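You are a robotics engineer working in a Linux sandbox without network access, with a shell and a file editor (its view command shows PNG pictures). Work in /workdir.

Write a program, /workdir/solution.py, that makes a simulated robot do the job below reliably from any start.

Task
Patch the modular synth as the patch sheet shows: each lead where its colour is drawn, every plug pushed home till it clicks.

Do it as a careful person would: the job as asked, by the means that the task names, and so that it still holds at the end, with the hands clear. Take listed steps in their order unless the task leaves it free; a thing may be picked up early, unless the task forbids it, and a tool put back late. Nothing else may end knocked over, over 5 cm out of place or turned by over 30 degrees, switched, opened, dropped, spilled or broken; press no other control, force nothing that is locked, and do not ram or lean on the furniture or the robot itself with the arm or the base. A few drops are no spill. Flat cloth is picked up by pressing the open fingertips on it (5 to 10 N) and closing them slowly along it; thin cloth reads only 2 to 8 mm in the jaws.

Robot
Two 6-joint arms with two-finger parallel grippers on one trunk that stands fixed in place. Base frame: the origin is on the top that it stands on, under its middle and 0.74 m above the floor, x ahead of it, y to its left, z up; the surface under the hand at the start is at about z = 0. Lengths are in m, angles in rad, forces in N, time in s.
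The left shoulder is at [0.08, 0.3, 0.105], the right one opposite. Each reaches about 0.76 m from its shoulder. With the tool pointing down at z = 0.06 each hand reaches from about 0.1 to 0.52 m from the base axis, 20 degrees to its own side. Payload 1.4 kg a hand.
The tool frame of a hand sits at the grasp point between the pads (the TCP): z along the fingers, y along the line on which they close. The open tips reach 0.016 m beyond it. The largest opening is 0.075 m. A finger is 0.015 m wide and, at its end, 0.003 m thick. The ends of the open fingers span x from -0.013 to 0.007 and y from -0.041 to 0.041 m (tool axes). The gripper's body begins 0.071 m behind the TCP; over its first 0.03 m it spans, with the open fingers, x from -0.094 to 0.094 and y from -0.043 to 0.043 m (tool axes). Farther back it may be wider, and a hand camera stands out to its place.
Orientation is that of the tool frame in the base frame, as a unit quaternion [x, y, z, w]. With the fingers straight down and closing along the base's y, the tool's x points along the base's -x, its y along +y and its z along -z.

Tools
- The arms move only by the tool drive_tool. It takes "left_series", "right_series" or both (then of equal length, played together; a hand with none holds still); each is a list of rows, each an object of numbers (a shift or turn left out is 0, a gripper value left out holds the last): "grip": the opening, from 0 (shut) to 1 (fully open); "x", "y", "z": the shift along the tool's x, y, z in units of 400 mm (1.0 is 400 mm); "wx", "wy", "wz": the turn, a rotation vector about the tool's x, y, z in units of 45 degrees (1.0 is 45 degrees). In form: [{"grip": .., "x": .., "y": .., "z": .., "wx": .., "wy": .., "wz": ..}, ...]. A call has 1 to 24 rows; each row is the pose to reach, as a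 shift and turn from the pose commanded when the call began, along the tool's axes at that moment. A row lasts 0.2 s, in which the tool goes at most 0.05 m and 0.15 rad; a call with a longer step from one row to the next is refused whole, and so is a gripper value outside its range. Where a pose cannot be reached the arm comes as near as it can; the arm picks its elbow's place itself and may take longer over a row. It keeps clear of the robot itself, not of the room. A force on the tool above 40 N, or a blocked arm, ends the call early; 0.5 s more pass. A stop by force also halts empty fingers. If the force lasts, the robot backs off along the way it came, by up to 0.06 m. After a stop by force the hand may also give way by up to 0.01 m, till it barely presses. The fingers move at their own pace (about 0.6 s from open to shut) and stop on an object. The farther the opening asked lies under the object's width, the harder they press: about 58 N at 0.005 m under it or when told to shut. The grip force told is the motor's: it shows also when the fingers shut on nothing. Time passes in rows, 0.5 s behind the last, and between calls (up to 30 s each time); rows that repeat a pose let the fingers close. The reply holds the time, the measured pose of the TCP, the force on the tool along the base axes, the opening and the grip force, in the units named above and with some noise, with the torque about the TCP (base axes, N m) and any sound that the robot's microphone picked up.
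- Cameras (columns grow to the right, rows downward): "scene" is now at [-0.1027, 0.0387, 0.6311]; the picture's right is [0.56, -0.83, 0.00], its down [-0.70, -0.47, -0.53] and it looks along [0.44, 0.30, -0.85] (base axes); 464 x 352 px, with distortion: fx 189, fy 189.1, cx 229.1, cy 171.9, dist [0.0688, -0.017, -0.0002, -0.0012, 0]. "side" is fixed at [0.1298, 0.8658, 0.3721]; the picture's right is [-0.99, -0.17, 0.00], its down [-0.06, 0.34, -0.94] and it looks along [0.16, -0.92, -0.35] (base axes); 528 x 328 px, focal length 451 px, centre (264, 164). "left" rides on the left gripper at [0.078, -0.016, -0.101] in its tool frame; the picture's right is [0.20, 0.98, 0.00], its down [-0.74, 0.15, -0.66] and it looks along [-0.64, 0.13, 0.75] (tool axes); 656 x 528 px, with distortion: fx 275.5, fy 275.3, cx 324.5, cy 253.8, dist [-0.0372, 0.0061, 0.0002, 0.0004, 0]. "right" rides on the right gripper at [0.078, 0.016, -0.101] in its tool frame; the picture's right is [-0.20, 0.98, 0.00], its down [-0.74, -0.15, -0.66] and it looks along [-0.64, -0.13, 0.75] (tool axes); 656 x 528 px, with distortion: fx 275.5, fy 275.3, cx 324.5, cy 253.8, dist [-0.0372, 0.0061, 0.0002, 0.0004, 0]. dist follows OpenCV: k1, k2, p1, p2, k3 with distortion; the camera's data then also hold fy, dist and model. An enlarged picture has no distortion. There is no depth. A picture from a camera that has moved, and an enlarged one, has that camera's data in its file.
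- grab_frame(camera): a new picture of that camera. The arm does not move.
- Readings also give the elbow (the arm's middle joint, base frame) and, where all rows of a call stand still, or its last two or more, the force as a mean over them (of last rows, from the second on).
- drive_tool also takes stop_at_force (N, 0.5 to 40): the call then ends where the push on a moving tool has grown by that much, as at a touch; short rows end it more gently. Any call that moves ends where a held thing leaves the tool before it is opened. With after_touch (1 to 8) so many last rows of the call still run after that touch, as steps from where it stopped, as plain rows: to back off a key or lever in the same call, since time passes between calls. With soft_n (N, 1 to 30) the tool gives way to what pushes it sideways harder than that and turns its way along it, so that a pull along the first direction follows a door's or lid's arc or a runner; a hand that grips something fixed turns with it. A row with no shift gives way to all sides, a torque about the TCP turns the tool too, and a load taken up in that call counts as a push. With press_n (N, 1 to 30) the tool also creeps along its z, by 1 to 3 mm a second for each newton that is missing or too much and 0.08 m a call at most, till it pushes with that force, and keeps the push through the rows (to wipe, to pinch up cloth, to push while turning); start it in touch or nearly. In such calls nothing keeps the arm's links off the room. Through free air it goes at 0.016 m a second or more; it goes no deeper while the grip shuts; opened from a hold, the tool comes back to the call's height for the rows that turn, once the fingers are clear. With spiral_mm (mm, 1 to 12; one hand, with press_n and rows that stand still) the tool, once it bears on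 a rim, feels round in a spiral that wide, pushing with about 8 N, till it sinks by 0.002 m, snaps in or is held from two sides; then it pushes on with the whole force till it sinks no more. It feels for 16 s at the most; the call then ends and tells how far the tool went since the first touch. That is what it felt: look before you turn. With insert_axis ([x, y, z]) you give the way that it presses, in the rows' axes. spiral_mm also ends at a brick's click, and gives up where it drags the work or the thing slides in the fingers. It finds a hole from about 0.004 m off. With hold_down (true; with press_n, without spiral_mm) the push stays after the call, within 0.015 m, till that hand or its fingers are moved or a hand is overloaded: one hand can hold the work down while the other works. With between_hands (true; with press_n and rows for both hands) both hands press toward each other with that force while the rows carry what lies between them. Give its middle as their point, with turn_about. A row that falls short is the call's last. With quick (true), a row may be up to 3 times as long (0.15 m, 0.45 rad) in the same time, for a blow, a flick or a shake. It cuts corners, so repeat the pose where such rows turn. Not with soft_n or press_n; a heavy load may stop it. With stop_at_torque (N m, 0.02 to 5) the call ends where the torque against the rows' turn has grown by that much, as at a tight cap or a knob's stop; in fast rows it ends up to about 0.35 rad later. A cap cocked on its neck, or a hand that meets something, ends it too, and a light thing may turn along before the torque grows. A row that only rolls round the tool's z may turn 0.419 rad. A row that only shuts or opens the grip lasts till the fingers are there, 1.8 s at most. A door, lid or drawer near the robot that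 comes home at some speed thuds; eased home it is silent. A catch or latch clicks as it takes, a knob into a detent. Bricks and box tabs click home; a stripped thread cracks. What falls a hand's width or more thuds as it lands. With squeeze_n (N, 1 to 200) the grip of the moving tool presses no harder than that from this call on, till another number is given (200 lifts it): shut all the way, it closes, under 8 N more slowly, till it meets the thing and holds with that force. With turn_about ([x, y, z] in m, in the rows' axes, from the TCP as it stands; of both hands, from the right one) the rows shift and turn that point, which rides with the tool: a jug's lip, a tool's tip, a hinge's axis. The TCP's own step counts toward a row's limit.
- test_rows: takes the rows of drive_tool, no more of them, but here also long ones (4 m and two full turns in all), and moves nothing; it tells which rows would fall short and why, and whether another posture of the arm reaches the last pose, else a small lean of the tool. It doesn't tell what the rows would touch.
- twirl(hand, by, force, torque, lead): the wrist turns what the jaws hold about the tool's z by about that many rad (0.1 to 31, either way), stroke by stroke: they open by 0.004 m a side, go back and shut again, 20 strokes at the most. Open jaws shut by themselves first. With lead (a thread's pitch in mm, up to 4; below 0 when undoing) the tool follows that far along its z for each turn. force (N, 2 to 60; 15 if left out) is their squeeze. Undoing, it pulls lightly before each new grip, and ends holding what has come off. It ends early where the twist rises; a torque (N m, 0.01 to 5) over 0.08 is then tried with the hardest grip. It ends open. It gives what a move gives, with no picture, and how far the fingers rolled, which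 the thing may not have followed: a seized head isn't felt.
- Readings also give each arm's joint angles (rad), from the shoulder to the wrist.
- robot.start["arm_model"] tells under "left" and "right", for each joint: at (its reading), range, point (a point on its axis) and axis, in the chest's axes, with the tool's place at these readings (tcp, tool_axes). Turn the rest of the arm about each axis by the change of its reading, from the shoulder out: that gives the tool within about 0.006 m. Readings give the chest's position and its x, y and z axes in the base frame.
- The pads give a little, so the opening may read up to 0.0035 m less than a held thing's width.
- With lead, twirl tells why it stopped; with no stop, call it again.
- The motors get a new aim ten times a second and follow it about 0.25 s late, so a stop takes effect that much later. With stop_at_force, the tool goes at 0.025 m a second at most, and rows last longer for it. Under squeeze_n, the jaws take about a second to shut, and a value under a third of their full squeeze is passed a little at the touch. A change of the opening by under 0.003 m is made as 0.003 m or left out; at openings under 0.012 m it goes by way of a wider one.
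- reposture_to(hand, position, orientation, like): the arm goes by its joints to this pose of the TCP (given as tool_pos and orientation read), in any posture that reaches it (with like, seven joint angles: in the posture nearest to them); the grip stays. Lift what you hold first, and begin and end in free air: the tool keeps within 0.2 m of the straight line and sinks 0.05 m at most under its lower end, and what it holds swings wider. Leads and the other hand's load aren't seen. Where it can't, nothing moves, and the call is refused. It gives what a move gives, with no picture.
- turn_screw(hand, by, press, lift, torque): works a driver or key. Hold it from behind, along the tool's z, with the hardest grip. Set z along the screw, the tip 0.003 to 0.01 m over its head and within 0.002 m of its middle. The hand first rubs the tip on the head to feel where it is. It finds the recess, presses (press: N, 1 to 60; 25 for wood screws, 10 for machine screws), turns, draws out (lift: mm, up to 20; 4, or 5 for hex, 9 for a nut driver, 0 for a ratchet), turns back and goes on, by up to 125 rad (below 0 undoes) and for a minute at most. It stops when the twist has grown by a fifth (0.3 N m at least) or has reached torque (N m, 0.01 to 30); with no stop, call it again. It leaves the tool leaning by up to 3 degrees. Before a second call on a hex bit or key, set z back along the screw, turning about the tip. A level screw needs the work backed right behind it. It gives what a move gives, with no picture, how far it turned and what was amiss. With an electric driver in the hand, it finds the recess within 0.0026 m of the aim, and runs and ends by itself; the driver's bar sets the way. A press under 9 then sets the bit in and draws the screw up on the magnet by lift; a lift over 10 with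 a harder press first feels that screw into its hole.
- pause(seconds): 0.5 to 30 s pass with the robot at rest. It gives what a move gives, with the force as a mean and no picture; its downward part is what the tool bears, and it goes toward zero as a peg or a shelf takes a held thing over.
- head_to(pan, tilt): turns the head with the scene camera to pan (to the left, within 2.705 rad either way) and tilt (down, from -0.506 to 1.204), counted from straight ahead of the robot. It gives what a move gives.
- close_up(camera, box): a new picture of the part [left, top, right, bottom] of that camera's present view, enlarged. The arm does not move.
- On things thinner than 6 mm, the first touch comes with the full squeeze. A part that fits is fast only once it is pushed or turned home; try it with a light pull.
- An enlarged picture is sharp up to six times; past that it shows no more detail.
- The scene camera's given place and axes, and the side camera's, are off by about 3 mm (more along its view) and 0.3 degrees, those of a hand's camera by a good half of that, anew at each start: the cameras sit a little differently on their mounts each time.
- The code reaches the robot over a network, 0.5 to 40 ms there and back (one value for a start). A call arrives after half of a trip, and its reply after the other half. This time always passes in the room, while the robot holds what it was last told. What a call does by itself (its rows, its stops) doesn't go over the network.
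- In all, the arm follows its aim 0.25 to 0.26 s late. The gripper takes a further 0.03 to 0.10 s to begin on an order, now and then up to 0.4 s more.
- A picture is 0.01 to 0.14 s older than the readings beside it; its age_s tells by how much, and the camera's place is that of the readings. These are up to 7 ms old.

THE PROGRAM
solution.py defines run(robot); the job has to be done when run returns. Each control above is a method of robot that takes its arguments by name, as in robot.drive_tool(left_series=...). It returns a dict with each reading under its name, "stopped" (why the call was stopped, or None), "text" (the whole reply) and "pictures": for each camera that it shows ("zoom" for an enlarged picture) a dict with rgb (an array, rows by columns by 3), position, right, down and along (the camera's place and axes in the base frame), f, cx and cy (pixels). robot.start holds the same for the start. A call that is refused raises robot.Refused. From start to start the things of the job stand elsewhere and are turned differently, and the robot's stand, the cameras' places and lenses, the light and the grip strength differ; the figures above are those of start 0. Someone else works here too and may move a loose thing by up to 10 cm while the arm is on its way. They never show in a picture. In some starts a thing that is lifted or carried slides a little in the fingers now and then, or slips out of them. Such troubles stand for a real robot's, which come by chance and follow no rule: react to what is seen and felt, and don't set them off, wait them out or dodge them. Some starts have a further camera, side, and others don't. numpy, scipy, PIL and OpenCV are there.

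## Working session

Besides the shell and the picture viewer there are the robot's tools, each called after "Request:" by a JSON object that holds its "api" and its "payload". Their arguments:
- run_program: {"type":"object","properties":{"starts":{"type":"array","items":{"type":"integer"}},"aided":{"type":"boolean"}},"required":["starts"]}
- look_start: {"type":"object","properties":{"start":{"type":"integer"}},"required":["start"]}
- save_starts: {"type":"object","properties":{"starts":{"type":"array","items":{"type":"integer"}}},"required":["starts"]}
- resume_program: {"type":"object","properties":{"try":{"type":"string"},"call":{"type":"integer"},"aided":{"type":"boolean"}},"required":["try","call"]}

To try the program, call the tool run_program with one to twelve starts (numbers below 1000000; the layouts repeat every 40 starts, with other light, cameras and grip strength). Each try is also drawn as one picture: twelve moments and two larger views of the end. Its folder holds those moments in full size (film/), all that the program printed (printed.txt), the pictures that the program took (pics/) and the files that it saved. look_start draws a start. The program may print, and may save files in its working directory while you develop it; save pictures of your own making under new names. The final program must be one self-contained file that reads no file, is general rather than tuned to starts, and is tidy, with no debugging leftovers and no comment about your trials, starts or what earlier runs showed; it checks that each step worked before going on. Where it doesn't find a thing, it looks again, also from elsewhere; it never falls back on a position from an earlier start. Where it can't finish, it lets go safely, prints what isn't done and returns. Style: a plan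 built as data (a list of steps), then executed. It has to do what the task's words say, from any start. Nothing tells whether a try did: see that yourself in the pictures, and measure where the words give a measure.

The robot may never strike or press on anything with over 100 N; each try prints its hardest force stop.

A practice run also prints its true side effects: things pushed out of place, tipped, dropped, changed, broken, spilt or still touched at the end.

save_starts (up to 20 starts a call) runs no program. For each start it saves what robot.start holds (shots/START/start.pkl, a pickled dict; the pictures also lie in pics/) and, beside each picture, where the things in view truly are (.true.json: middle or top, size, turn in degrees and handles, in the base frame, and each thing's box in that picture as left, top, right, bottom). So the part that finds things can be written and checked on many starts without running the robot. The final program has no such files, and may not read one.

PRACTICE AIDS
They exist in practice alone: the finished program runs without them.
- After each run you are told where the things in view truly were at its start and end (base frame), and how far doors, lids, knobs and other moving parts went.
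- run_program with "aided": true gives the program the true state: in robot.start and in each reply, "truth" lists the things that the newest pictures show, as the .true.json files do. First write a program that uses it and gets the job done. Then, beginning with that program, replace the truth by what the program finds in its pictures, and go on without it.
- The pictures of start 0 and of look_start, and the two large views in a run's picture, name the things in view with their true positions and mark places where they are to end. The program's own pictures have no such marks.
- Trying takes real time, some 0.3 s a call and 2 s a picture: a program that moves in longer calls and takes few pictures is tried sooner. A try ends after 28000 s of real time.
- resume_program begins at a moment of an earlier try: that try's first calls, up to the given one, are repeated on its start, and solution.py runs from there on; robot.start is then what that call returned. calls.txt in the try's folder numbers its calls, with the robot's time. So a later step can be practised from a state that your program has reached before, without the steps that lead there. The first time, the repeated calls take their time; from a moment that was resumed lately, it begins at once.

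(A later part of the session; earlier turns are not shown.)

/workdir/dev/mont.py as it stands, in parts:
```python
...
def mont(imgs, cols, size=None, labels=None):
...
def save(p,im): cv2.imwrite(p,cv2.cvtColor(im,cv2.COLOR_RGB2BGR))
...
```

Request:
{"api": "run_program", "payload": {"starts": [1,2,3,4,5,6]}}

```text
start 1: the program ran to its end; ended at 212 s after 198 calls; force stops 0; side effects: modular case was pushed out of place; picture: runs/026_start1/film.png
truly, at the start (base frame, m): yellow synth lead middle [0.227, 0.384, 0.003]; yellow patch plug middle [0.218, 0.278, 0.006], turned 167.0 degrees; yellow patch plug middle [0.256, 0.282, 0.006], turned 47.0 degrees; red synth lead middle [0.25, -0.011, 0.025]; red patch plug middle [0.205, 0.061, 0.006], turned 13.0 degrees; red patch plug middle [0.243, 0.065, 0.006], turned 10.0 degrees; blue synth lead middle [0.29, 0.039, 0.003]; blue patch plug middle [0.295, 0.144, 0.006], turned 166.0 degrees; blue patch plug middle [0.332, 0.136, 0.006], turned 166.0 degrees; green synth lead middle [0.311, 0.364, 0.003]; green patch plug middle [0.292, 0.261, 0.006], turned 84.0 degrees; green patch plug middle [0.33, 0.261, 0.006], turned 167.0 degrees; sequencer knob middle [0.454, 0.274, 0.103], turned to 135.0 degrees (shut 0.0, open 270.0); oscillator knob middle [0.45, 0.218, 0.103], turned to 0.0 degrees (shut 0.0, open 270.0); black piano key middle [0.448, -0.27, 0.014], turned -89.0 degrees; black piano key middle [0.443, -0.229, 0.014], turned -90.0 degrees
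truly, at the end (base frame, m): yellow synth lead middle [0.227, 0.383, 0.003]; yellow patch plug middle [0.218, 0.278, 0.006], turned 165.0 degrees; yellow patch plug middle [0.256, 0.281, 0.006], turned 43.0 degrees; red synth lead middle [0.218, -0.04, 0.013]; red patch plug middle [0.174, 0.045, 0.006], turned 34.0 degrees; red patch plug middle [0.196, 0.027, 0.006], turned 29.0 degrees; blue synth lead middle [0.226, 0.001, 0.004]; blue patch plug middle [0.17, 0.091, 0.006], turned -149.0 degrees; blue patch plug middle [0.183, 0.092, 0.006], turned -148.0 degrees; green synth lead middle [0.247, 0.163, 0.096]; green patch plug middle [0.268, 0.298, 0.017], turned 137.0 degrees; green patch plug middle [0.229, 0.036, 0.054], turned -29.0 degrees; white piano key middle [0.309, -0.264, 0.008], turned -91.0 degrees; white piano key middle [0.309, -0.213, 0.008], turned -90.0 degrees; white piano key middle [0.308, -0.162, 0.008], turned -90.0 degrees; white piano key middle [0.306, -0.112, 0.008], turned -91.0 degrees
truly, parts that move: sequencer knob turns from 0 (shut) to 270 (open) degrees: 135 at the start, 135 to 135 on the way, 135 at the end; oscillator knob turns from 0 (shut) to 270 (open) degrees: 0 at the start, 0 to 0 on the way, 0 at the end; filter knob turns from 0 (shut) to 270 (open) degrees: 270 at the start, 270 to 270 on the way, 270 at the end; wobbler knob turns from 0 (shut) to 270 (open) degrees: 135 at the start, 135 to 135 on the way, 135 at the end; output knob turns from 0 (shut) to 270 (open) degrees: 0 at the start, 0 to 0 on the way, 0 at the end
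green into output in: the left hand's camera doesn't make out the panel
green into output in: the synth isn't in sight
yellow into oscillator pitch: the synth isn't in sight
yellow into oscillator pitch: the synth isn't in sight
yellow into sequencer pitch: the synth isn't in sight
yellow into sequencer pitch: the synth isn't in sight
red into filter in: the synth isn't in sight
red into filter in: the synth isn't in sight
red into oscillator pulse: the synth isn't in sight
red into oscillator pulse: the synth isn't in sight
blue into wobbler sine: the synth isn't in sight
blue into wobbler sine: the synth isn't in sight
blue into filter cutoff: the synth isn't in sight
blue into filter cutoff: the synth isn't in sight
Traceback (most recent call last):
  File "solution.py", line 1169, in run
    _run(_Counted(robot))
    ~~~~^^^^^^^^^^^^^^^^^
  File "solution.py", line 1098, in run
    job.survey()
    ~~~~~~~~~~^^
  File "solution.py", line 822, in survey
    picture = self.find_synth()
  File "solution.py", line 817, in find_synth
    raise Setback("the synth isn't in sight")
<run_path>.Setback: the synth isn't in sight

start 2: the program ran to its end; ended at 628 s after 405 calls; force stops 0; side effects: none; picture: runs/026_start2/film.png
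truly, at the start (base frame, m): yellow synth lead middle [0.244, 0.394, 0.003]; yellow patch plug middle [0.241, 0.288, 0.006], turned 169.0 degrees; yellow patch plug middle [0.279, 0.294, 0.006], turned 50.0 degrees; red synth lead middle [0.231, 0.037, 0.003]; red patch plug middle [0.211, 0.14, 0.006], turned 169.0 degrees; red patch plug middle [0.249, 0.14, 0.006], turned 23.0 degrees; blue synth lead middle [0.373, -0.066, 0.002]; blue patch plug middle [0.411, 0.006, 0.006], turned 40.0 degrees; blue patch plug middle [0.449, 0.003, 0.006], turned 16.0 degrees; green synth lead middle [0.394, 0.375, 0.003]; green patch plug middle [0.322, 0.298, 0.006], turned 107.0 degrees; green patch plug middle [0.353, 0.277, 0.006], turned 144.0 degrees; sequencer knob middle [0.458, 0.314, 0.103], turned to 135.0 degrees (shut 0.0, open 270.0); oscillator knob middle [0.458, 0.258, 0.103], turned to 0.0 degrees (shut 0.0, open 270.0); filter knob middle [0.457, 0.202, 0.103], turned to 270.0 degrees (shut 0.0, open 270.0); black piano key middle [0.448, -0.27, 0.014], turned -89.0 degrees
truly, at the end (base frame, m): yellow synth lead middle [0.314, 0.238, 0.05]; yellow patch plug middle [0.262, 0.272, 0.006], turned 178.0 degrees; yellow patch plug middle [0.404, 0.258, 0.079], turned -37.0 degrees; red synth lead middle [0.3, 0.222, 0.053]; red patch plug middle [0.382, 0.231, 0.053], turned 176.0 degrees; red patch plug middle [0.385, 0.202, 0.053], turned 137.0 degrees; blue synth lead middle [0.371, 0.122, 0.046]; blue patch plug middle [0.42, 0.125, 0.079], turned 121.0 degrees; blue patch plug middle [0.368, 0.009, 0.006], turned -31.0 degrees; green synth lead middle [0.334, 0.245, 0.006]; green patch plug middle [0.297, 0.13, 0.006], turned -124.0 degrees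; green patch plug middle [0.332, 0.259, 0.006], turned -27.0 degrees; white piano key middle [0.309, -0.264, 0.008], turned -91.0 degrees; white piano key middle [0.309, -0.213, 0.008], turned -90.0 degrees; white piano key middle [0.308, -0.162, 0.008], turned -90.0 degrees; sequencer knob middle [0.428, 0.306, 0.103], turned to 135.0 degrees (shut 0.0, open 270.0)
truly, parts that move: sequencer knob turns from 0 (shut) to 270 (open) degrees: 135 at the start, 135 to 135 on the way, 135 at the end; oscillator knob turns from 0 (shut) to 270 (open) degrees: 0 at the start, 0 to 0 on the way, 0 at the end; filter knob turns from 0 (shut) to 270 (open) degrees: 270 at the start, 270 to 270 on the way, 270 at the end; wobbler knob turns from 0 (shut) to 270 (open) degrees: 135 at the start, 135 to 135 on the way, 135 at the end; output knob turns from 0 (shut) to 270 (open) degrees: 0 at the start, 0 to 0 on the way, 0 at the end
green into filter out: a pose is out of the right arm's reach
green into filter out: a pose is out of the right arm's reach
green into output in: a pose is out of the right arm's reach
green into output in: a pose is out of the right arm's reach
blue into filter cutoff: the left hand's opening reads 0.0 mm: it has no proper hold
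blue into filter cutoff: no blue plug lies where it can be picked up
yellow into sequencer pitch: the right hand's camera doesn't show the yellow plug where it should be
yellow into sequencer pitch: the left hand's camera doesn't show the yellow plug where it should be
Not done: green into filter out, green into output in, blue into filter cutoff, yellow into sequencer pitch

start 3: the program ran to its end; ended at 903 s after 558 calls; force stops 0; side effects: none; picture: runs/026_start3/film.png
truly, at the start (base frame, m): yellow synth lead middle [0.17, 0.368, 0.003]; yellow patch plug middle [0.209, 0.27, 0.006], turned -167.0 degrees; yellow patch plug middle [0.241, 0.291, 0.006], turned 73.0 degrees; red synth lead middle [0.237, 0.072, 0.003]; red patch plug middle [0.181, 0.161, 0.006], turned -169.0 degrees; red patch plug middle [0.216, 0.175, 0.006], turned 45.0 degrees; blue synth lead middle [0.323, 0.046, 0.003]; blue patch plug middle [0.279, 0.141, 0.006], turned 28.0 degrees; blue patch plug middle [0.316, 0.151, 0.006], turned 74.0 degrees; green synth lead middle [0.275, 0.318, 0.003]; green patch plug middle [0.268, 0.213, 0.006], turned 86.0 degrees; green patch plug middle [0.305, 0.217, 0.006], turned 173.0 degrees; sequencer knob middle [0.439, 0.299, 0.103], turned to 135.0 degrees (shut 0.0, open 270.0); oscillator knob middle [0.437, 0.244, 0.103], turned to -0.0 degrees (shut 0.0, open 270.0); filter knob middle [0.436, 0.188, 0.103], turned to 270.0 degrees (shut 0.0, open 270.0); black piano key middle [0.448, -0.27, 0.014], turned -89.0 degrees
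truly, at the end (base frame, m): yellow synth lead middle [0.331, 0.283, 0.086]; yellow patch plug middle [0.411, 0.316, 0.079], turned -112.0 degrees; yellow patch plug middle [0.406, 0.26, 0.079], turned -60.0 degrees; red synth lead middle [0.297, 0.257, 0.065]; red patch plug middle [0.379, 0.237, 0.053], turned 164.0 degrees; red patch plug middle [0.376, 0.209, 0.053], turned 119.0 degrees; blue synth lead middle [0.336, 0.157, 0.036]; blue patch plug middle [0.395, 0.126, 0.079], turned 99.0 degrees; blue patch plug middle [0.269, 0.169, 0.006], turned -10.0 degrees; green synth lead middle [0.297, 0.145, 0.106]; green patch plug middle [0.366, 0.084, 0.053], turned -96.0 degrees; green patch plug middle [0.374, 0.182, 0.053], turned -54.0 degrees; white piano key middle [0.309, -0.264, 0.008], turned -91.0 degrees; white piano key middle [0.309, -0.213, 0.008], turned -90.0 degrees; white piano key middle [0.308, -0.162, 0.008], turned -90.0 degrees; sequencer knob middle [0.439, 0.302, 0.103], turned to 135.0 degrees (shut 0.0, open 270.0)
truly, parts that move: sequencer knob turns from 0 (shut) to 270 (open) degrees: 135 at the start, 135 to 135 on the way, 135 at the end; oscillator knob turns from 0 (shut) to 270 (open) degrees: -0 at the start, -0 to -0 on the way, 0 at the end; filter knob turns from 0 (shut) to 270 (open) degrees: 270 at the start, 270 to 270 on the way, 270 at the end; output knob turns from 0 (shut) to 270 (open) degrees: 0 at the start, 0 to 0 on the way, 0 at the end; wobbler knob turns from 0 (shut) to 270 (open) degrees: 135 at the start, 135 to 135 on the way, 135 at the end
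green into output in: the right hand's opening reads 0.0 mm: it has no proper hold
blue into filter cutoff: the plug didn't click
blue into filter cutoff: the right hand's opening reads 0.0 mm: it has no proper hold
Not done: blue into filter cutoff

start 4: the program ran to its end; ended at 618 s after 434 calls; force stops 0; side effects: modular yellow lead is still touched; picture: runs/026_start4/film.png
truly, at the start (base frame, m): yellow synth lead middle [0.174, 0.364, 0.003]; yellow patch plug middle [0.215, 0.267, 0.006], turned -166.0 degrees; yellow patch plug middle [0.247, 0.288, 0.006], turned 75.0 degrees; red synth lead middle [0.175, 0.021, 0.003]; red patch plug middle [0.182, 0.126, 0.006], turned 154.0 degrees; red patch plug middle [0.218, 0.117, 0.006], turned 9.0 degrees; blue synth lead middle [0.335, 0.022, 0.003]; blue patch plug middle [0.29, 0.117, 0.006], turned 28.0 degrees; blue patch plug middle [0.327, 0.127, 0.006], turned 75.0 degrees; green synth lead middle [0.33, 0.311, 0.003]; green patch plug middle [0.278, 0.219, 0.006], turned 65.0 degrees; green patch plug middle [0.314, 0.207, 0.006], turned 148.0 degrees; sequencer knob middle [0.448, 0.259, 0.103], turned to 135.0 degrees (shut 0.0, open 270.0); oscillator knob middle [0.447, 0.204, 0.103], turned to 0.0 degrees (shut 0.0, open 270.0); black piano key middle [0.448, -0.27, 0.014], turned -89.0 degrees; black piano key middle [0.443, -0.229, 0.014], turned -90.0 degrees
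truly, at the end (base frame, m): yellow synth lead middle [0.23, 0.326, 0.166]; yellow patch plug middle [0.272, 0.335, 0.079], turned -80.0 degrees; yellow patch plug middle [0.288, 0.282, 0.079], turned -26.0 degrees; red synth lead middle [0.181, 0.029, 0.003]; red patch plug middle [0.189, 0.14, 0.006], turned 168.0 degrees; red patch plug middle [0.228, 0.117, 0.006], turned 166.0 degrees; blue synth lead middle [0.259, 0.16, 0.077]; blue patch plug middle [0.329, 0.154, 0.079], turned 37.0 degrees; blue patch plug middle [0.312, 0.208, 0.079], turned -62.0 degrees; green synth lead middle [0.223, 0.126, 0.08]; green patch plug middle [0.318, 0.104, 0.053], turned -48.0 degrees; green patch plug middle [0.288, 0.197, 0.053], turned -27.0 degrees; sequencer knob middle [0.303, 0.334, 0.103], turned to 135.0 degrees (shut 0.0, open 270.0); oscillator knob middle [0.32, 0.28, 0.103], turned to 0.0 degrees (shut 0.0, open 270.0); white piano key middle [0.309, -0.264, 0.008], turned -91.0 degrees; white piano key middle [0.309, -0.213, 0.008], turned -90.0 degrees
truly, parts that move: sequencer knob turns from 0 (shut) to 270 (open) degrees: 135 at the start, 135 to 135 on the way, 135 at the end; oscillator knob turns from 0 (shut) to 270 (open) degrees: 0 at the start, 0 to 0 on the way, 0 at the end; filter knob turns from 0 (shut) to 270 (open) degrees: 270 at the start, 270 to 270 on the way, 270 at the end; wobbler knob turns from 0 (shut) to 270 (open) degrees: 135 at the start, 135 to 135 on the way, 135 at the end; output knob turns from 0 (shut) to 270 (open) degrees: 0 at the start, 0 to 0 on the way, 0 at the end
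green into output in: the right hand's opening reads 0.0 mm: it has no proper hold
blue into wobbler sine: the left hand's opening reads 4.8 mm: it has no proper hold
red into filter in: the synth isn't in sight
red into filter in: the synth isn't in sight
red into oscillator pulse: the synth isn't in sight
red into oscillator pulse: the synth isn't in sight
Traceback (most recent call last):
  File "solution.py", line 1169, in run
    _run(_Counted(robot))
    ~~~~^^^^^^^^^^^^^^^^^
  File "solution.py", line 1098, in run
    job.survey()
    ~~~~~~~~~~^^
  File "solution.py", line 822, in survey
    picture = self.find_synth()
  File "solution.py", line 817, in find_synth
    raise Setback("the synth isn't in sight")
<run_path>.Setback: the synth isn't in sight

start 5: the program ran to its end; ended at 1501 s after 866 calls; force stops 0; side effects: none; picture: runs/026_start5/film.png
truly, at the start (base frame, m): yellow synth lead middle [0.2, 0.385, 0.003]; yellow patch plug middle [0.215, 0.281, 0.006], turned 179.0 degrees; yellow patch plug middle [0.251, 0.293, 0.006], turned 178.0 degrees; red synth lead middle [0.274, -0.004, 0.003]; red patch plug middle [0.221, 0.088, 0.006], turned -172.0 degrees; red patch plug middle [0.257, 0.1, 0.006], turned 43.0 degrees; blue synth lead middle [0.346, -0.034, 0.003]; blue patch plug middle [0.313, 0.066, 0.006], turned 22.0 degrees; blue patch plug middle [0.35, 0.072, 0.006], turned 69.0 degrees; green synth lead middle [0.265, 0.302, 0.002]; green patch plug middle [0.272, 0.195, 0.006], turned 58.0 degrees; green patch plug middle [0.305, 0.214, 0.006], turned -159.0 degrees; sequencer knob middle [0.444, 0.293, 0.103], turned to 135.0 degrees (shut 0.0, open 270.0); oscillator knob middle [0.448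, 0.237, 0.103], turned to 0.0 degrees (shut 0.0, open 270.0); black piano key middle [0.448, -0.27, 0.014], turned -89.0 degrees; filter knob middle [0.451, 0.181, 0.103], turned to 270.0 degrees (shut 0.0, open 270.0)
truly, at the end (base frame, m): yellow synth lead middle [0.325, 0.148, 0.007]; yellow patch plug middle [0.252, 0.079, 0.009], turned -159.0 degrees; yellow patch plug middle [0.266, 0.066, 0.009], turned -169.0 degrees; red synth lead middle [0.246, 0.176, 0.013]; red patch plug middle [0.201, 0.093, 0.006], turned 2.0 degrees; red patch plug middle [0.181, 0.108, 0.006], turned -11.0 degrees; blue synth lead middle [0.347, 0.146, 0.072]; blue patch plug middle [0.422, 0.169, 0.078], turned 170.0 degrees; blue patch plug middle [0.425, 0.113, 0.079], turned 111.0 degrees; green synth lead middle [0.299, 0.08, 0.006]; green patch plug middle [0.242, 0.009, 0.006], turned -82.0 degrees; green patch plug middle [0.26, 0.026, 0.006], turned -87.0 degrees; white piano key middle [0.309, -0.264, 0.008], turned -91.0 degrees; white piano key middle [0.309, -0.213, 0.008], turned -90.0 degrees; white piano key middle [0.308, -0.162, 0.008], turned -90.0 degrees; white piano key middle [0.306, -0.112, 0.008], turned -92.0 degrees
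truly, parts that move: sequencer knob turns from 0 (shut) to 270 (open) degrees: 135 at the start, 135 to 135 on the way, 135 at the end; oscillator knob turns from 0 (shut) to 270 (open) degrees: 0 at the start, 0 to 0 on the way, 0 at the end; filter knob turns from 0 (shut) to 270 (open) degrees: 270 at the start, 270 to 270 on the way, 270 at the end; output knob turns from 0 (shut) to 270 (open) degrees: 0 at the start, 0 to 0 on the way, 0 at the end; wobbler knob turns from 0 (shut) to 270 (open) degrees: 135 at the start, 135 to 135 on the way, 135 at the end
red into filter in: the left hand's camera doesn't make out the panel
red into filter in: the plug didn't click
red into oscillator pulse: the plug didn't click
red into oscillator pulse: the left hand's opening reads 0.0 mm: it has no proper hold
yellow into oscillator pitch: the plug didn't click
yellow into oscillator pitch: the right hand's camera doesn't show the yellow plug where it should be
yellow into sequencer pitch: the plug didn't click
yellow into sequencer pitch: the left hand's camera doesn't make out the panel
green into filter out: the plug didn't click
green into filter out: the left hand's camera doesn't make out the panel
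green into output in: the left hand's camera doesn't make out the panel
green into output in: the left hand's camera doesn't make out the panel
blue into filter cutoff: the left hand's camera doesn't show the blue plug where it should be
Not done: red into filter in, red into oscillator pulse, yellow into oscillator pitch, yellow into sequencer pitch, green into filter out, green into output in

start 6: the program ran to its end; ended at 507 s after 359 calls; force stops 0; side effects: none; picture: runs/026_start6/film.png
truly, at the start (base frame, m): yellow synth lead middle [0.271, 0.447, 0.003]; yellow patch plug middle [0.241, 0.346, 0.006], turned 154.0 degrees; yellow patch plug middle [0.279, 0.342, 0.006], turned 34.0 degrees; red synth lead middle [0.216, 0.059, 0.003]; red patch plug middle [0.205, 0.164, 0.006], turned 164.0 degrees; red patch plug middle [0.243, 0.162, 0.006], turned 19.0 degrees; blue synth lead middle [0.345, 0.042, 0.003]; blue patch plug middle [0.298, 0.136, 0.006], turned 30.0 degrees; blue patch plug middle [0.335, 0.146, 0.006], turned 76.0 degrees; green synth lead middle [0.328, 0.327, 0.003]; green patch plug middle [0.287, 0.23, 0.006], turned 71.0 degrees; green patch plug middle [0.324, 0.222, 0.006], turned 154.0 degrees; oscillator knob middle [0.448, 0.266, 0.103], turned to 0.0 degrees (shut 0.0, open 270.0); sequencer knob middle [0.449, 0.322, 0.103], turned to 135.0 degrees (shut 0.0, open 270.0); filter knob middle [0.447, 0.21, 0.103], turned to 270.0 degrees (shut 0.0, open 270.0); modular synth middle [0.443, 0.21, 0.063], turned -91.0 degrees
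truly, at the end (base frame, m): yellow synth lead middle [0.315, 0.25, 0.046]; yellow patch plug middle [0.267, 0.14, 0.009], turned 118.0 degrees; yellow patch plug middle [0.419, 0.278, 0.078], turned -59.0 degrees; red synth lead middle [0.311, 0.254, 0.053]; red patch plug middle [0.393, 0.254, 0.053], turned -160.0 degrees; red patch plug middle [0.392, 0.225, 0.053], turned 126.0 degrees; blue synth lead middle [0.387, 0.13, 0.06]; blue patch plug middle [0.416, 0.144, 0.079], turned 100.0 degrees; blue patch plug middle [0.316, 0.183, 0.006], turned -146.0 degrees; green synth lead middle [0.332, 0.152, 0.045]; green patch plug middle [0.391, 0.198, 0.053], turned -120.0 degrees; green patch plug middle [0.389, 0.1, 0.053], turned -60.0 degrees; white piano key middle [0.309, -0.264, 0.008], turned -91.0 degrees; white piano key middle [0.309, -0.213, 0.008], turned -90.0 degrees; white piano key middle [0.308, -0.162, 0.008], turned -90.0 degrees; sequencer knob middle [0.449, 0.322, 0.103], turned to 135.0 degrees (shut 0.0, open 270.0)
truly, parts that move: oscillator knob turns from 0 (shut) to 270 (open) degrees: 0 at the start, 0 to 0 on the way, 0 at the end; sequencer knob turns from 0 (shut) to 270 (open) degrees: 135 at the start, 135 to 135 on the way, 135 at the end; filter knob turns from 0 (shut) to 270 (open) degrees: 270 at the start, 270 to 270 on the way, 270 at the end; wobbler knob turns from 0 (shut) to 270 (open) degrees: 135 at the start, 135 to 135 on the way, 135 at the end; output knob turns from 0 (shut) to 270 (open) degrees: 0 at the start, 0 to 0 on the way, 0 at the end
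blue into filter cutoff: no blue plug lies where it can be picked up
blue into filter cutoff: no blue plug lies where it can be picked up
yellow into sequencer pitch: the right hand's camera doesn't show the yellow plug where it should be
yellow into sequencer pitch: the left hand's opening reads 0.0 mm: it has no proper hold
Not done: blue into filter cutoff, yellow into sequencer pitch
```

```bash
cd /workdir/runs; sed -n '/SETBACK/q;p' 026_start1/trace.txt | tail -48 | cut -c1-175
```

```text
[89] 119.7     right [0.337 0.032 0.146] err [1.9, -0.7, -7.7] F [2.3, 1.2, -1.4] w 0.0179
[89] 119.7  route right 1 0.016
[90] 124.1     right [ 0.298 -0.24   0.207] err [-1.9, 0.3, 6.6] F [0.3, 0.4, -2.1] w 0.0179
[90] 124.1  route left 1 0.008
[91] 128.4     left [0.354 0.082 0.123] err [33.2, 25.6, 9.1] F [13.4, 8.0, -6.7] w 0.0101
[92] 128.4  panel 0.51 0.38 [0.411 0.145 0.081] [-0.725  0.053  0.687]
[92] 128.4 <025> in hand 0.96 [ 1.6  0.2 27.2] [ 0.003 -0.     1.   ] tip [-50.3  34.4  26.9]
[93] 130.6     left [0.342 0.049 0.103] err [7.0, 13.2, 2.9] F [9.6, 9.7, -5.2] w 0.0101
[94] 130.6  panel 0.47 0.36 [0.394 0.136 0.08 ] [-0.726  0.043  0.687]
[94] 130.6 <026> in hand 0.93 [ 1.6 -0.2 27.3] [ 0.003 -0.     1.   ] tip [-24.9  20.3   8.9]
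[95] 132.1     left [0.331 0.034 0.091] err [2.2, 9.0, 0.9] F [11.7, 10.8, -2.4] w 0.0101
[96] 132.1  panel 0.45 0.35 [0.383 0.13  0.079] [-0.725  0.033  0.688]
[96] 132.1 <027> in hand 0.93 [ 1.4 -0.5 27.2] [ 0.003 -0.     1.   ] tip [-16.2   9.9   1.2]
[97] 133.5     left [0.316 0.034 0.087] err [-4.1, 15.9, -2.5] F [10.5, 10.5, -3.8] w 0.0101
[98] 133.5  panel 0.41 0.32 [0.37  0.125 0.079] [-0.724  0.001  0.69 ]
[98] 133.5 <028> in hand 0.93 [ 1.5  0.4 27.2] [ 0.003 -0.     1.   ] tip [-25.8   1.7   3.7]
[99] 135.8     left [0.321 0.028 0.083] err [-1.8, 17.8, 2.6] F [8.9, 14.3, -0.8] w 0.0101
[100] 135.8  panel 0.46 0.3 [0.371 0.124 0.078] [-0.725  0.002  0.689]
[100] 135.8 <029> in hand 0.89 [ 1.4  0.2 27.1] [ 0.003 -0.     1.   ] tip [-20.6   2.5  -2.1]
[101] 137.3     left [0.297 0.037 0.102] err [3.3, 9.5, -6.7] F [13.3, 7.4, -6.2] w 0.0101
[102] 138.7     left [0.304 0.023 0.096] err [0.6, 13.2, -3.3] F [11.6, 5.9, -3.6] w 0.0101
[103] 138.7  panel 0.37 0.35 [0.353 0.115 0.079] [-0.72  -0.042  0.692]
[103] 138.7 <030> in hand 0.93 [ 1.5  0.1 27.2] [ 0.003 -0.     1.   ] tip [-25.3   7.1   9.7]
[104] 140.2     left [0.297 0.007 0.088] err [-5.7, 10.0, -3.2] F [10.3, 12.2, -3.4] w 0.0101
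[105] 140.2  panel 0.4 0.31 [0.339 0.107 0.078] [-0.713 -0.08   0.696]
[105] 140.2 <031> in hand 0.91 [ 1.4  0.3 27.1] [ 0.003 -0.     1.   ] tip [-20.6   2.4   4. ]
[106] 141.7     left [ 0.29  -0.008  0.089] err [-5.4, 6.8, -0.6] F [8.2, 12.4, -3.6] w 0.0101
[107] 141.7  panel 0.37 0.35 [0.325 0.096 0.077] [-0.704 -0.125  0.699]
[107] 141.7 <032> in hand 0.93 [ 1.5  0.4 27.2] [0.003 0.    1.   ] tip [-18.6   3.7   4.9]
[108] 143.8     left [ 0.292 -0.01   0.079] err [-7.4, 15.9, -0.5] F [9.1, 16.0, -1.0] w 0.0101
[109] 143.8  panel 0.41 0.29 [0.326 0.096 0.076] [-0.705 -0.125  0.698]
[109] 143.8 <033> in hand 0.93 [ 1.2  0.2 27. ] [0.003 0.    1.   ] tip [-18.9  -2.1  -2. ]
[110] 145.4     left [ 0.263 -0.012  0.101] err [-2.9, 2.7, -4.5] F [9.2, 7.6, -5.2] w 0.0101
[111] 146.7     left [ 0.272 -0.023  0.094] err [-8.3, 6.2, -4.6] F [6.6, 8.7, -2.8] w 0.0101
[112] 146.7  panel 0.3 0.16 [0.303 0.078 0.076] [-0.7   -0.18   0.691]
[112] 146.7 <034> in hand 0.93 [ 1.4  0.3 27.1] [0.003 0.    1.   ] tip [-24.1   3.7  10.7]
[113] 148.3     left [ 0.277 -0.026  0.089] err [-0.7, 21.8, -0.6] F [9.1, 14.9, -3.7] w 0.0101
[114] 148.3  panel 0.41 0.33 [0.301 0.077 0.076] [-0.682 -0.195  0.705]
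[114] 148.3 <035> in hand 0.91 [ 1.2  0.4 27. ] [0.003 0.    1.   ] tip [-24.9   6.5   4.7]
[115] 149.8     left [ 0.277 -0.041  0.087] err [-2.6, 9.2, -2.1] F [8.1, 14.3, -3.3] w 0.0101
[116] 149.8  panel 0.39 0.33 [0.293 0.067 0.075] [-0.671 -0.219  0.708]
[116] 149.8 <036> in hand 0.93 [ 1.5 -0.1 27.2] [0.003 0.    1.   ] tip [-17.7   5.1   1.7]
[117] 151.7     left [ 0.281 -0.044  0.083] err [-4.1, 13.0, 3.6] F [4.8, 17.5, -0.8] w 0.0101
[118] 151.7  panel 0.43 0.32 [0.293 0.068 0.074] [-0.672 -0.222  0.706]
[118] 151.7 <037> in hand 0.96 [ 1.3 -0.1 27.1] [0.003 0.    1.   ] tip [-14.2   3.8  -2.5]
[119] 153.2     left [ 0.247 -0.06   0.108] err [-9.3, -8.0, -1.4] F [7.3, 13.4, -6.1] w 0.0101
[120] 154.6     left [ 0.259 -0.071  0.096] err [-8.5, -8.4, -2.1] F [3.7, 8.0, -1.2] w 0.0101
[121] 154.6  panel 0.23 0.08 [0.271 0.038 0.071] [-0.646 -0.176  0.743]
```

View /workdir/runs/026_start1/film.png

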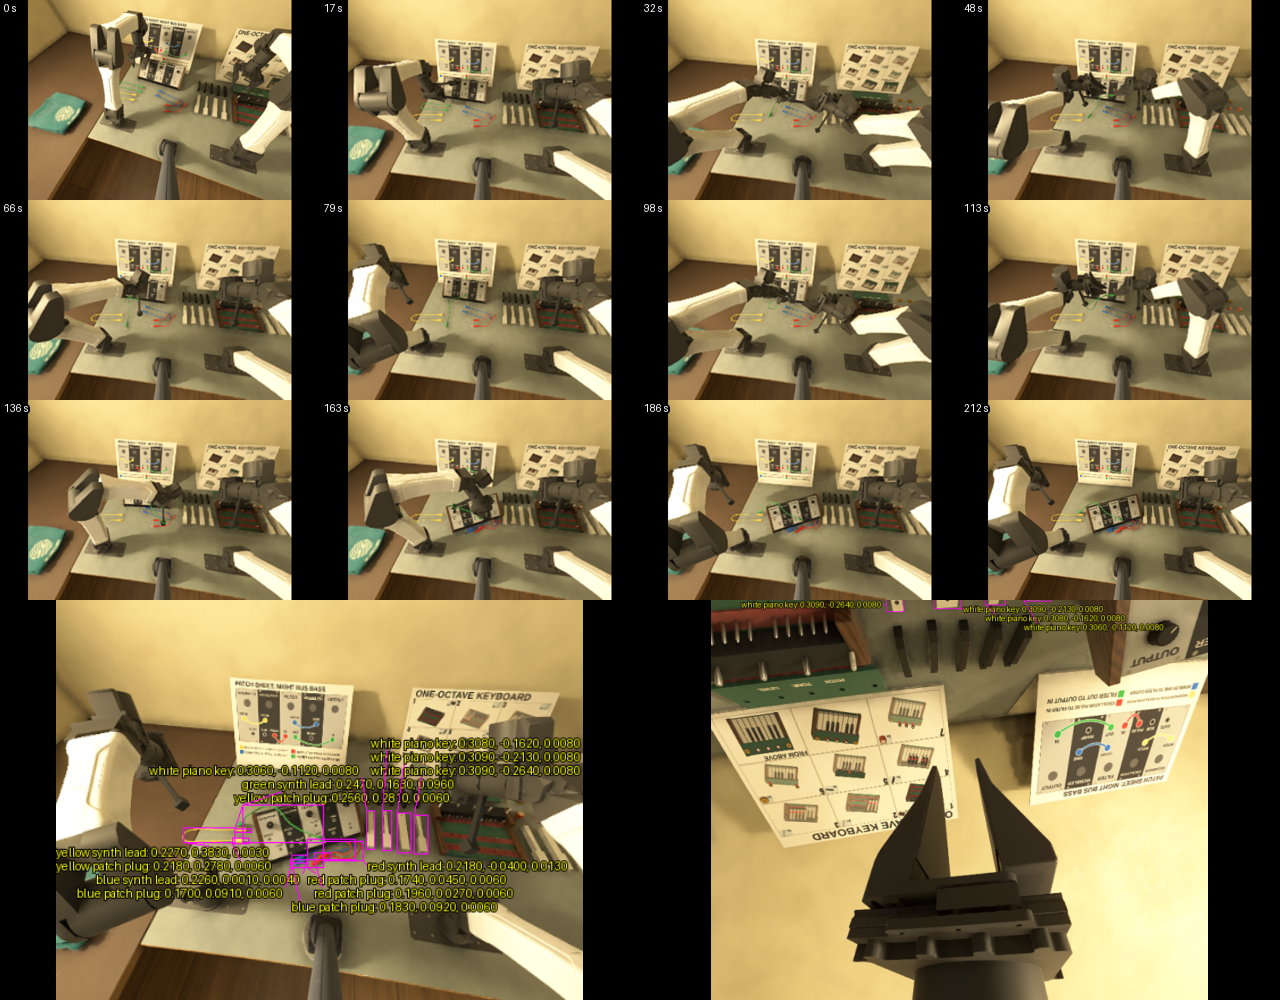

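```bash
cd /workdir/runs; sed -n '/^\[5[0-9]\]/,/^\[89\]/p' 026_start1/trace.txt | grep -v watch | cut -c1-200; cd ../dev; cat > ids.py <<'E'
import sys,glob
from mont import *
# ids.py run_start ids cols w h
d=f'/workdir/runs/{sys.argv[1]}'
fs=[f'{d}/dbg/{int(i):03d}.jpg' if i.isdigit() else sorted(glob.glob(f'{d}/{i}'))[0] for i in sys.argv[2].split(',')]
cols,w,h=map(int,sys.argv[3:6])
save('/workdir/dev/v/'+(sys.argv[6] if len(sys.argv)>6 else 'a')+'.png',mont([cv2.imread(f)[:,:,::-1] for f in fs],cols,(w,h),[f.split('/')[-1][:-4] for f in fs]))
E
ls ../runs/026_start1/film; python3 ids.py 026_start1 15,19,22,25,26,28 3 530 430
```

```text
[50] 67.3  panel 0.52 0.33 [0.428 0.159 0.084] [-0.731  0.049  0.68 ]
[50] 67.3 <013> in hand 0.87 [ 1.  -0.4 25.1] [-0.003 -0.     1.   ] tip [ 0.7 -0.4  7.3]
[51] 69.1     left [0.374 0.148 0.078] err [-1.0, -0.0, 1.3] F [-2.0, -0.6, 2.9] w 0.0103
[52] 69.1  panel 0.51 0.39 [0.428 0.159 0.084] [-0.731  0.049  0.681]
[52] 69.1 <014> in hand 0.87 [ 0.9 -0.1 25. ] [-0.003 -0.     1.   ] tip [-0.1  1.  -4.2]
[53] 72.5  press ['the left tool went since the first touch: [0.0067, -0.0004, -0.0065]', 'heard: snap', 'stopped in row 3 (left hand): it sank and bears again, or is held from'] [-0.8, -1.3, 0.2]
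[54] 72.5  panel 0.49 0.4 [0.428 0.159 0.084] [-0.731  0.047  0.681]
[54] 72.5 <015> in hand 0.74 [ 1.1 -0.6 25.2] [-0.003 -0.     1.   ] tip [  0.3   0.8 -15.5]
[55] 73.8  grip left 0.019 0.0192
[56] 75.4     left [0.344 0.151 0.112] err [-1.4, 0.5, -3.4] F [1.0, 1.2, -1.3] w 0.0192
[56] 75.4  route left 1 0.002
[57] 78.5     left [0.298 0.452 0.2  ] err [-1.9, 1.7, 0.2] F [0.5, 0.1, -0.6] w 0.0192
[58] 78.5  synth 0.64 [0.436 0.165 0.061]
[58] 78.5  seated filter out 0.73
[60] 78.5 <016> plugs green ([0.77], [0.77]) [(([0.178, 0.227]), (-174.0))] [([ 0.344, 80.   ,  0.   ,  0.   ])]
[61] 80.2  grip left 0.022 0.0224
[61] 80.2  route left 1 0.031
[62] 83.6     left [0.194 0.23  0.077] err [-2.0, 1.2, -0.2] F [0.3, 0.8, 1.4] w 0.0224
[64] 85.0     left [0.201 0.226 0.032] err [3.2, -1.4, -2.0] F [0.6, 0.3, 0.6] w 0.0224
[66] 86.4     left [0.199 0.225 0.016] err [0.7, -1.4, 1.0] F [2.1, 1.7, 7.0] w 0.0224
[67] 87.6  grip left 0 0.0103
[68] 89.3     left [0.203 0.225 0.086] err [4.2, -0.8, 0.5] F [0.6, 0.5, -1.2] w 0.0103
[68] 89.3  route left 1 0.034
[69] 92.9     left [0.3   0.091 0.156] err [-1.5, 1.0, -1.7] F [1.3, 0.6, 0.2] w 0.0103
[70] 93.8  grip right 0.018 0.0179
[70] 93.8  route right 1 0.031
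[71] 98.4     right [0.268 0.014 0.142] err [-1.3, 1.0, -1.3] F [-0.3, -0.2, 2.1] w 0.0179
[73] 100.0     right [0.285 0.045 0.149] err [3.7, 0.7, 4.9] F [-0.1, -2.6, 0.6] w 0.0179
[75] 101.2     right [0.294 0.06  0.14 ] err [1.2, -0.5, -3.6] F [-1.1, -1.8, 0.6] w 0.0179
[77] 102.5  grip right 0 0.002
[78] 103.6  grip left 0.03 0.0303
[79] 105.3     left [0.271 0.112 0.208] err [-1.4, -1.0, 2.5] F [-0.4, -0.3, -1.2] w 0.0303
[80] 107.7     right [0.326 0.067 0.154] err [-1.6, -0.9, 4.1] F [-2.6, -2.0, 0.5] w 0.002
[80] 107.7  route left 1 0.055
[81] 113.0     left [0.306 0.132 0.202] err [0.8, -0.8, -0.7] F [0.1, -1.6, 0.5] w 0.0303
[83] 114.8     left [0.311 0.116 0.17 ] err [-0.2, 0.5, -1.9] F [0.6, 0.2, 0.4] w 0.0303
[85] 116.0     left [0.312 0.104 0.16 ] err [0.6, -0.4, 1.6] F [0.3, -0.2, 1.7] w 0.0303
[87] 117.2  grip left 0 0.0101
[88] 118.4  grip right 0.018 0.0179
[89] 119.7     right [0.337 0.032 0.146] err [1.9, -0.7, -7.7] F [2.3, 1.2, -1.4] w 0.0179
00_0s.png
01_17s.png
02_32s.png
03_48s.png
04_66s.png
05_79s.png
06_98s.png
07_113s.png
08_136s.png
09_163s.png
10_186s.png
11_212s.png
```

View /workdir/dev/v/a.png

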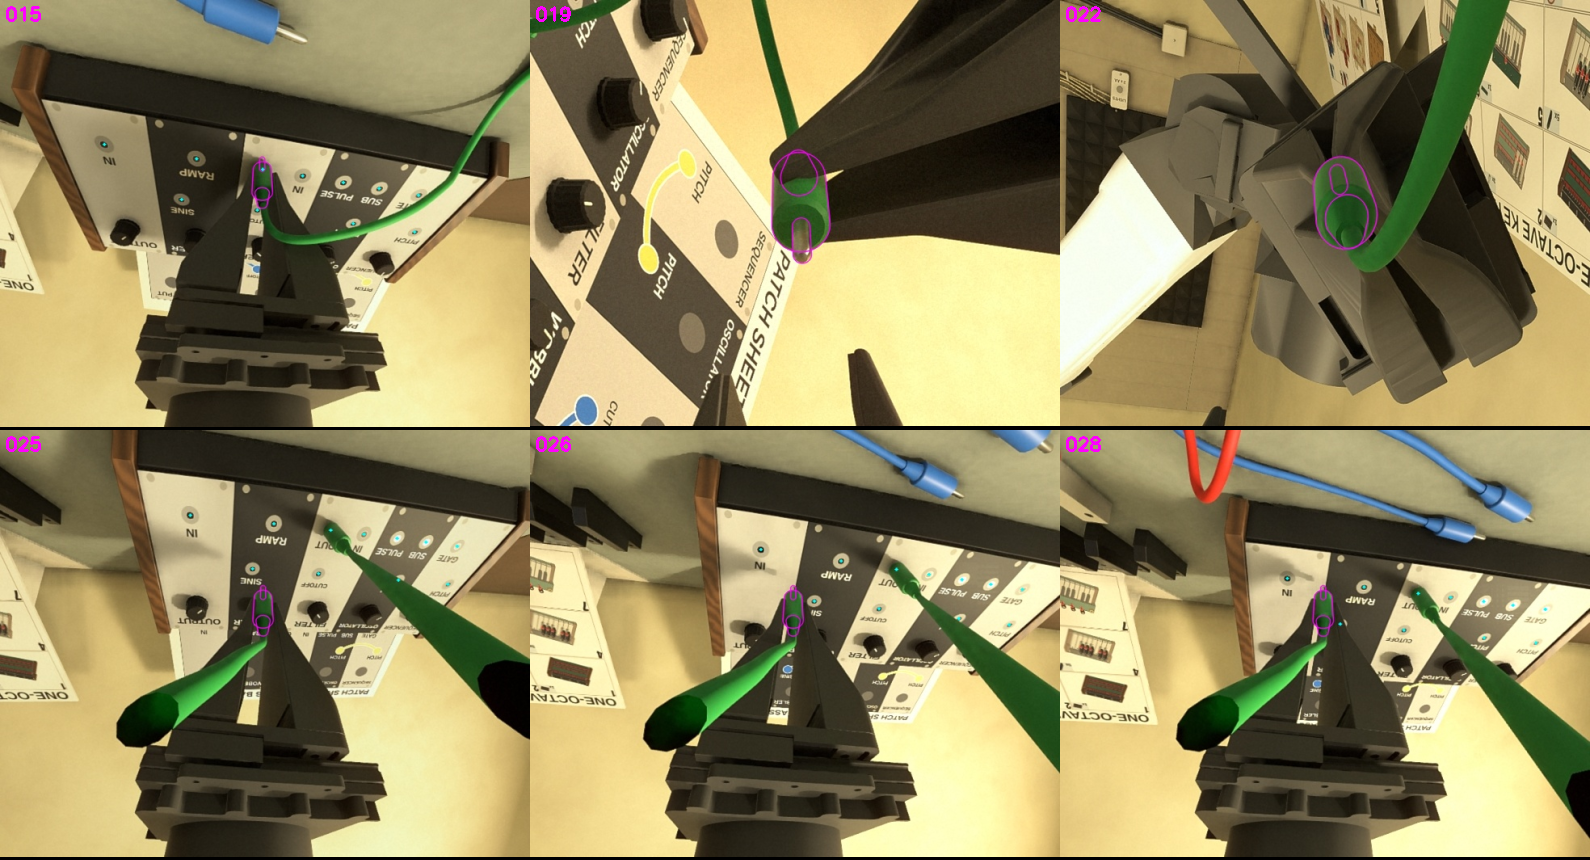

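```bash
cd /workdir/runs; for s in 2 3 4 6; do echo "== $s"; grep -B3 SETBACK 026_start$s/trace.txt | grep -v "isn't in sight" | grep -v " synth " | cut -c1-210 | head -36; done
```

```text
== 2
[20] 22.2  route left 1 0.034
[21] 25.0     left [0.296 0.124 0.128] err [-3.3, 35.5, -30.8] F [2.3, 6.4, -2.0] w 0.0102
[22] 26.3  grip right 0.018 0.0178
[22] 26.3  SETBACK green filter out a pose is out of the right arm's reach
--
[42] 59.8  route left 1 0.016
[43] 64.6     left [0.293 0.118 0.131] err [-6.6, 30.1, -27.7] F [2.9, 5.5, -3.0] w 0.0099
[44] 65.5  grip right 0.018 0.0178
[44] 65.5  SETBACK green filter out a pose is out of the right arm's reach
--
[64] 99.0  route left 1 0.027
[65] 103.8     left [0.293 0.116 0.131] err [-6.7, 27.7, -27.4] F [2.6, 4.6, -2.0] w 0.0102
[66] 104.9  grip right 0.018 0.0178
[66] 104.9  SETBACK green output in a pose is out of the right arm's reach
--
[86] 138.1  route left 1 0.026
[87] 142.8     left [0.293 0.118 0.132] err [-6.5, 30.1, -26.3] F [2.2, 5.0, -2.7] w 0.0099
[88] 144.0  grip right 0.018 0.0178
[88] 144.0  SETBACK green output in a pose is out of the right arm's reach
--
[154] 250.8 <029> watch left 0.77 0.87 [ 4.8 -1.2 -0.4] [-0.871  0.141  0.178] in tool [-10.7  -8.4  37.4]
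[155] 252.5     left [ 0.389 -0.003  0.011] err [0.8, -3.1, 9.2] F [-0.4, 0.7, 3.7] w 0.0218
[156] 253.6  grip left 0 0.0
[156] 253.6  SETBACK blue filter cutoff the left hand's opening reads 0.0 mm: it has no proper hold
--
[162] 264.1  seated wobbler sine 0.74
[164] 264.1 <030> plugs blue ([0.92], [0.92, 0.67, 0.49, 0.5, 0.62, 0.37, 0.37, 0.37, 0.37, 0.37, 0.53, 0.37]) [(([ 0.38 , -0.029]), (-108.0))] []
[164] 264.1  SETBACK blue filter cutoff no blue plug lies where it can be picked up
--
[239] 361.9     right [0.275 0.062 0.16 ] err [-2.8, 3.1, 3.0] F [-1.2, 0.2, -1.8] w 0.0182
[240] 361.9 <055> watch right 0.42 0.1 [ 0.269  0.065 -0.379] [ -5.1   6.8 -13.1] in tool [-0.7 -5.9 20.2]
[241] 361.9 <056> watch right 0.42 0.2 [ 1.2 -2.4  3.2] [-4.7  5.9 -9. ] in tool [-5.1 -5.  19.4]
[241] 361.9  SETBACK yellow sequencer pitch the right hand's camera doesn't show the yellow plug where it should be
--
[276] 425.3     left [0.317 0.123 0.194] err [2.5, -2.1, -3.0] F [-1.5, -0.4, 2.2] w 0.0304
[277] 425.3 <063> watch left 0.56 0.22 [-20.8  20.3  -7. ] [-1.9 -0.7 -7. ] in tool [ 47.9 -19.   26.8]
== 3
[79] 106.4     right [0.282 0.05  0.051] err [-1.1, 0.6, 1.2] F [-1.4, -0.3, -0.2] w 0.0182
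[80] 106.4 <023> watch right 0.72 0.76 [0.902 0.255 1.42 ] [ 0.757 -0.52   0.02 ] in tool [-72.   75.   12.9]
[81] 107.6  grip right 0 0.0
[81] 107.6  SETBACK green output in the right hand's opening reads 0.0 mm: it has no proper hold
--
[267] 404.3  panel 0.44 0.37 [0.423 0.189 0.073] [-0.697  0.003  0.717]
[267] 404.3 <082> in hand 0.33 [ 1.7 -0.3 27.2] [ 0.011 -0.     1.   ] tip [ -0.8   0.8 -12.7]
[268] 406.0     left [0.368 0.18  0.124] err [0.0, 0.8, -0.9] F [1.8, 0.3, -1.9] w 0.0103
[268] 406.0  SETBACK blue filter cutoff the plug didn't click
--
[298] 452.1     right [0.278 0.066 0.135] err [-1.1, 1.2, -4.0] F [0.9, 2.4, -1.8] w 0.0181
[299] 452.1 <090> watch right 0.65 0.64 [ 1.27  -0.452 -1.242] [-1.3  1.2  2. ] in tool [-4.1  0.1 21.2]
[300] 453.3  grip right 0 0.0
[300] 453.3  SETBACK blue filter cutoff the right hand's opening reads 0.0 mm: it has no proper hold
== 4
[101] 133.9     right [0.27  0.08  0.078] err [0.6, 22.2, 72.8] F [0.9, -16.5, 27.1] w 0.0178
[102] 133.9 <032> watch right 0.61 0.51 [-6.8  0.6 -8.9] [-1.4  0.4  1.7] in tool [-61.8  51.4   2.2]
[103] 135.1  grip right 0 0.0
[103] 135.1  SETBACK green output in the right hand's opening reads 0.0 mm: it has no proper hold
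--
[198] 279.3     left [0.3   0.101 0.145] err [0.1, -0.0, -2.4] F [1.4, 0.4, 0.6] w 0.03
[199] 279.3 <060> watch left 0.67 0.85 [ 0.175  0.114 -0.156] [-0.101 -0.038  0.024] in tool [-23.9  -3.4  29.9]
[200] 280.5  grip left 0 0.0048
[200] 280.5  SETBACK blue wobbler sine the left hand's opening reads 4.8 mm: it has no proper hold
--
--
--
--
== 6
[153] 213.0  seated filter out 0.68
[153] 213.0  seated wobbler sine 0.74
[155] 213.0 <045> plugs blue ([0.52], [0.52, 0.4, 0.4, 0.4, 0.41, 0.41, 0.42, 0.42, 0.42, 0.41]) [(([0.316, 0.192]), (120.0))] []
[155] 213.0  SETBACK blue filter cutoff no blue plug lies where it can be picked up
--
[158] 216.3  seated filter out 0.69
[158] 216.3  seated wobbler sine 0.74
[160] 216.3 <046> plugs blue ([0.52], [0.52, 0.4, 0.4, 0.4, 0.41, 0.41, 0.41, 0.42, 0.42, 0.4]) [(([0.316, 0.192]), (120.0))] []
[160] 216.3  SETBACK blue filter cutoff no blue plug lies where it can be picked up
--
[230] 308.8     right [0.285 0.073 0.143] err [1.7, -0.4, -12.3] F [-0.5, -0.8, -2.6] w 0.018
[231] 308.8 <068> watch right 0.08 0.21 [ 3.2 -6.  -2.2] [-0.272 -0.     0.92 ] in tool [-12.1   5.4  18.8]
[232] 308.8 <069> watch right 0.16 0.21 [ 3.5 -5.9 -2. ] [-0.566  0.354  0.44 ] in tool [-12.3   5.4  19. ]
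[232] 308.8  SETBACK yellow sequencer pitch the right hand's camera doesn't show the yellow plug where it should be
--
[251] 343.4 <072> watch left 0.71 0.76 [-0.5  2.2 -0.2] [-0.1  0.1  2.9] in tool [15.1 11.3 26.4]
[252] 344.8     left [0.29  0.072 0.03 ] err [7.9, -14.1, 19.3] F [-1.4, -0.2, 7.8] w 0.0219
[253] 346.1  grip left 0 0.0
[253] 346.1  SETBACK yellow sequencer pitch the left hand's opening reads 0.0 mm: it has no proper hold
```

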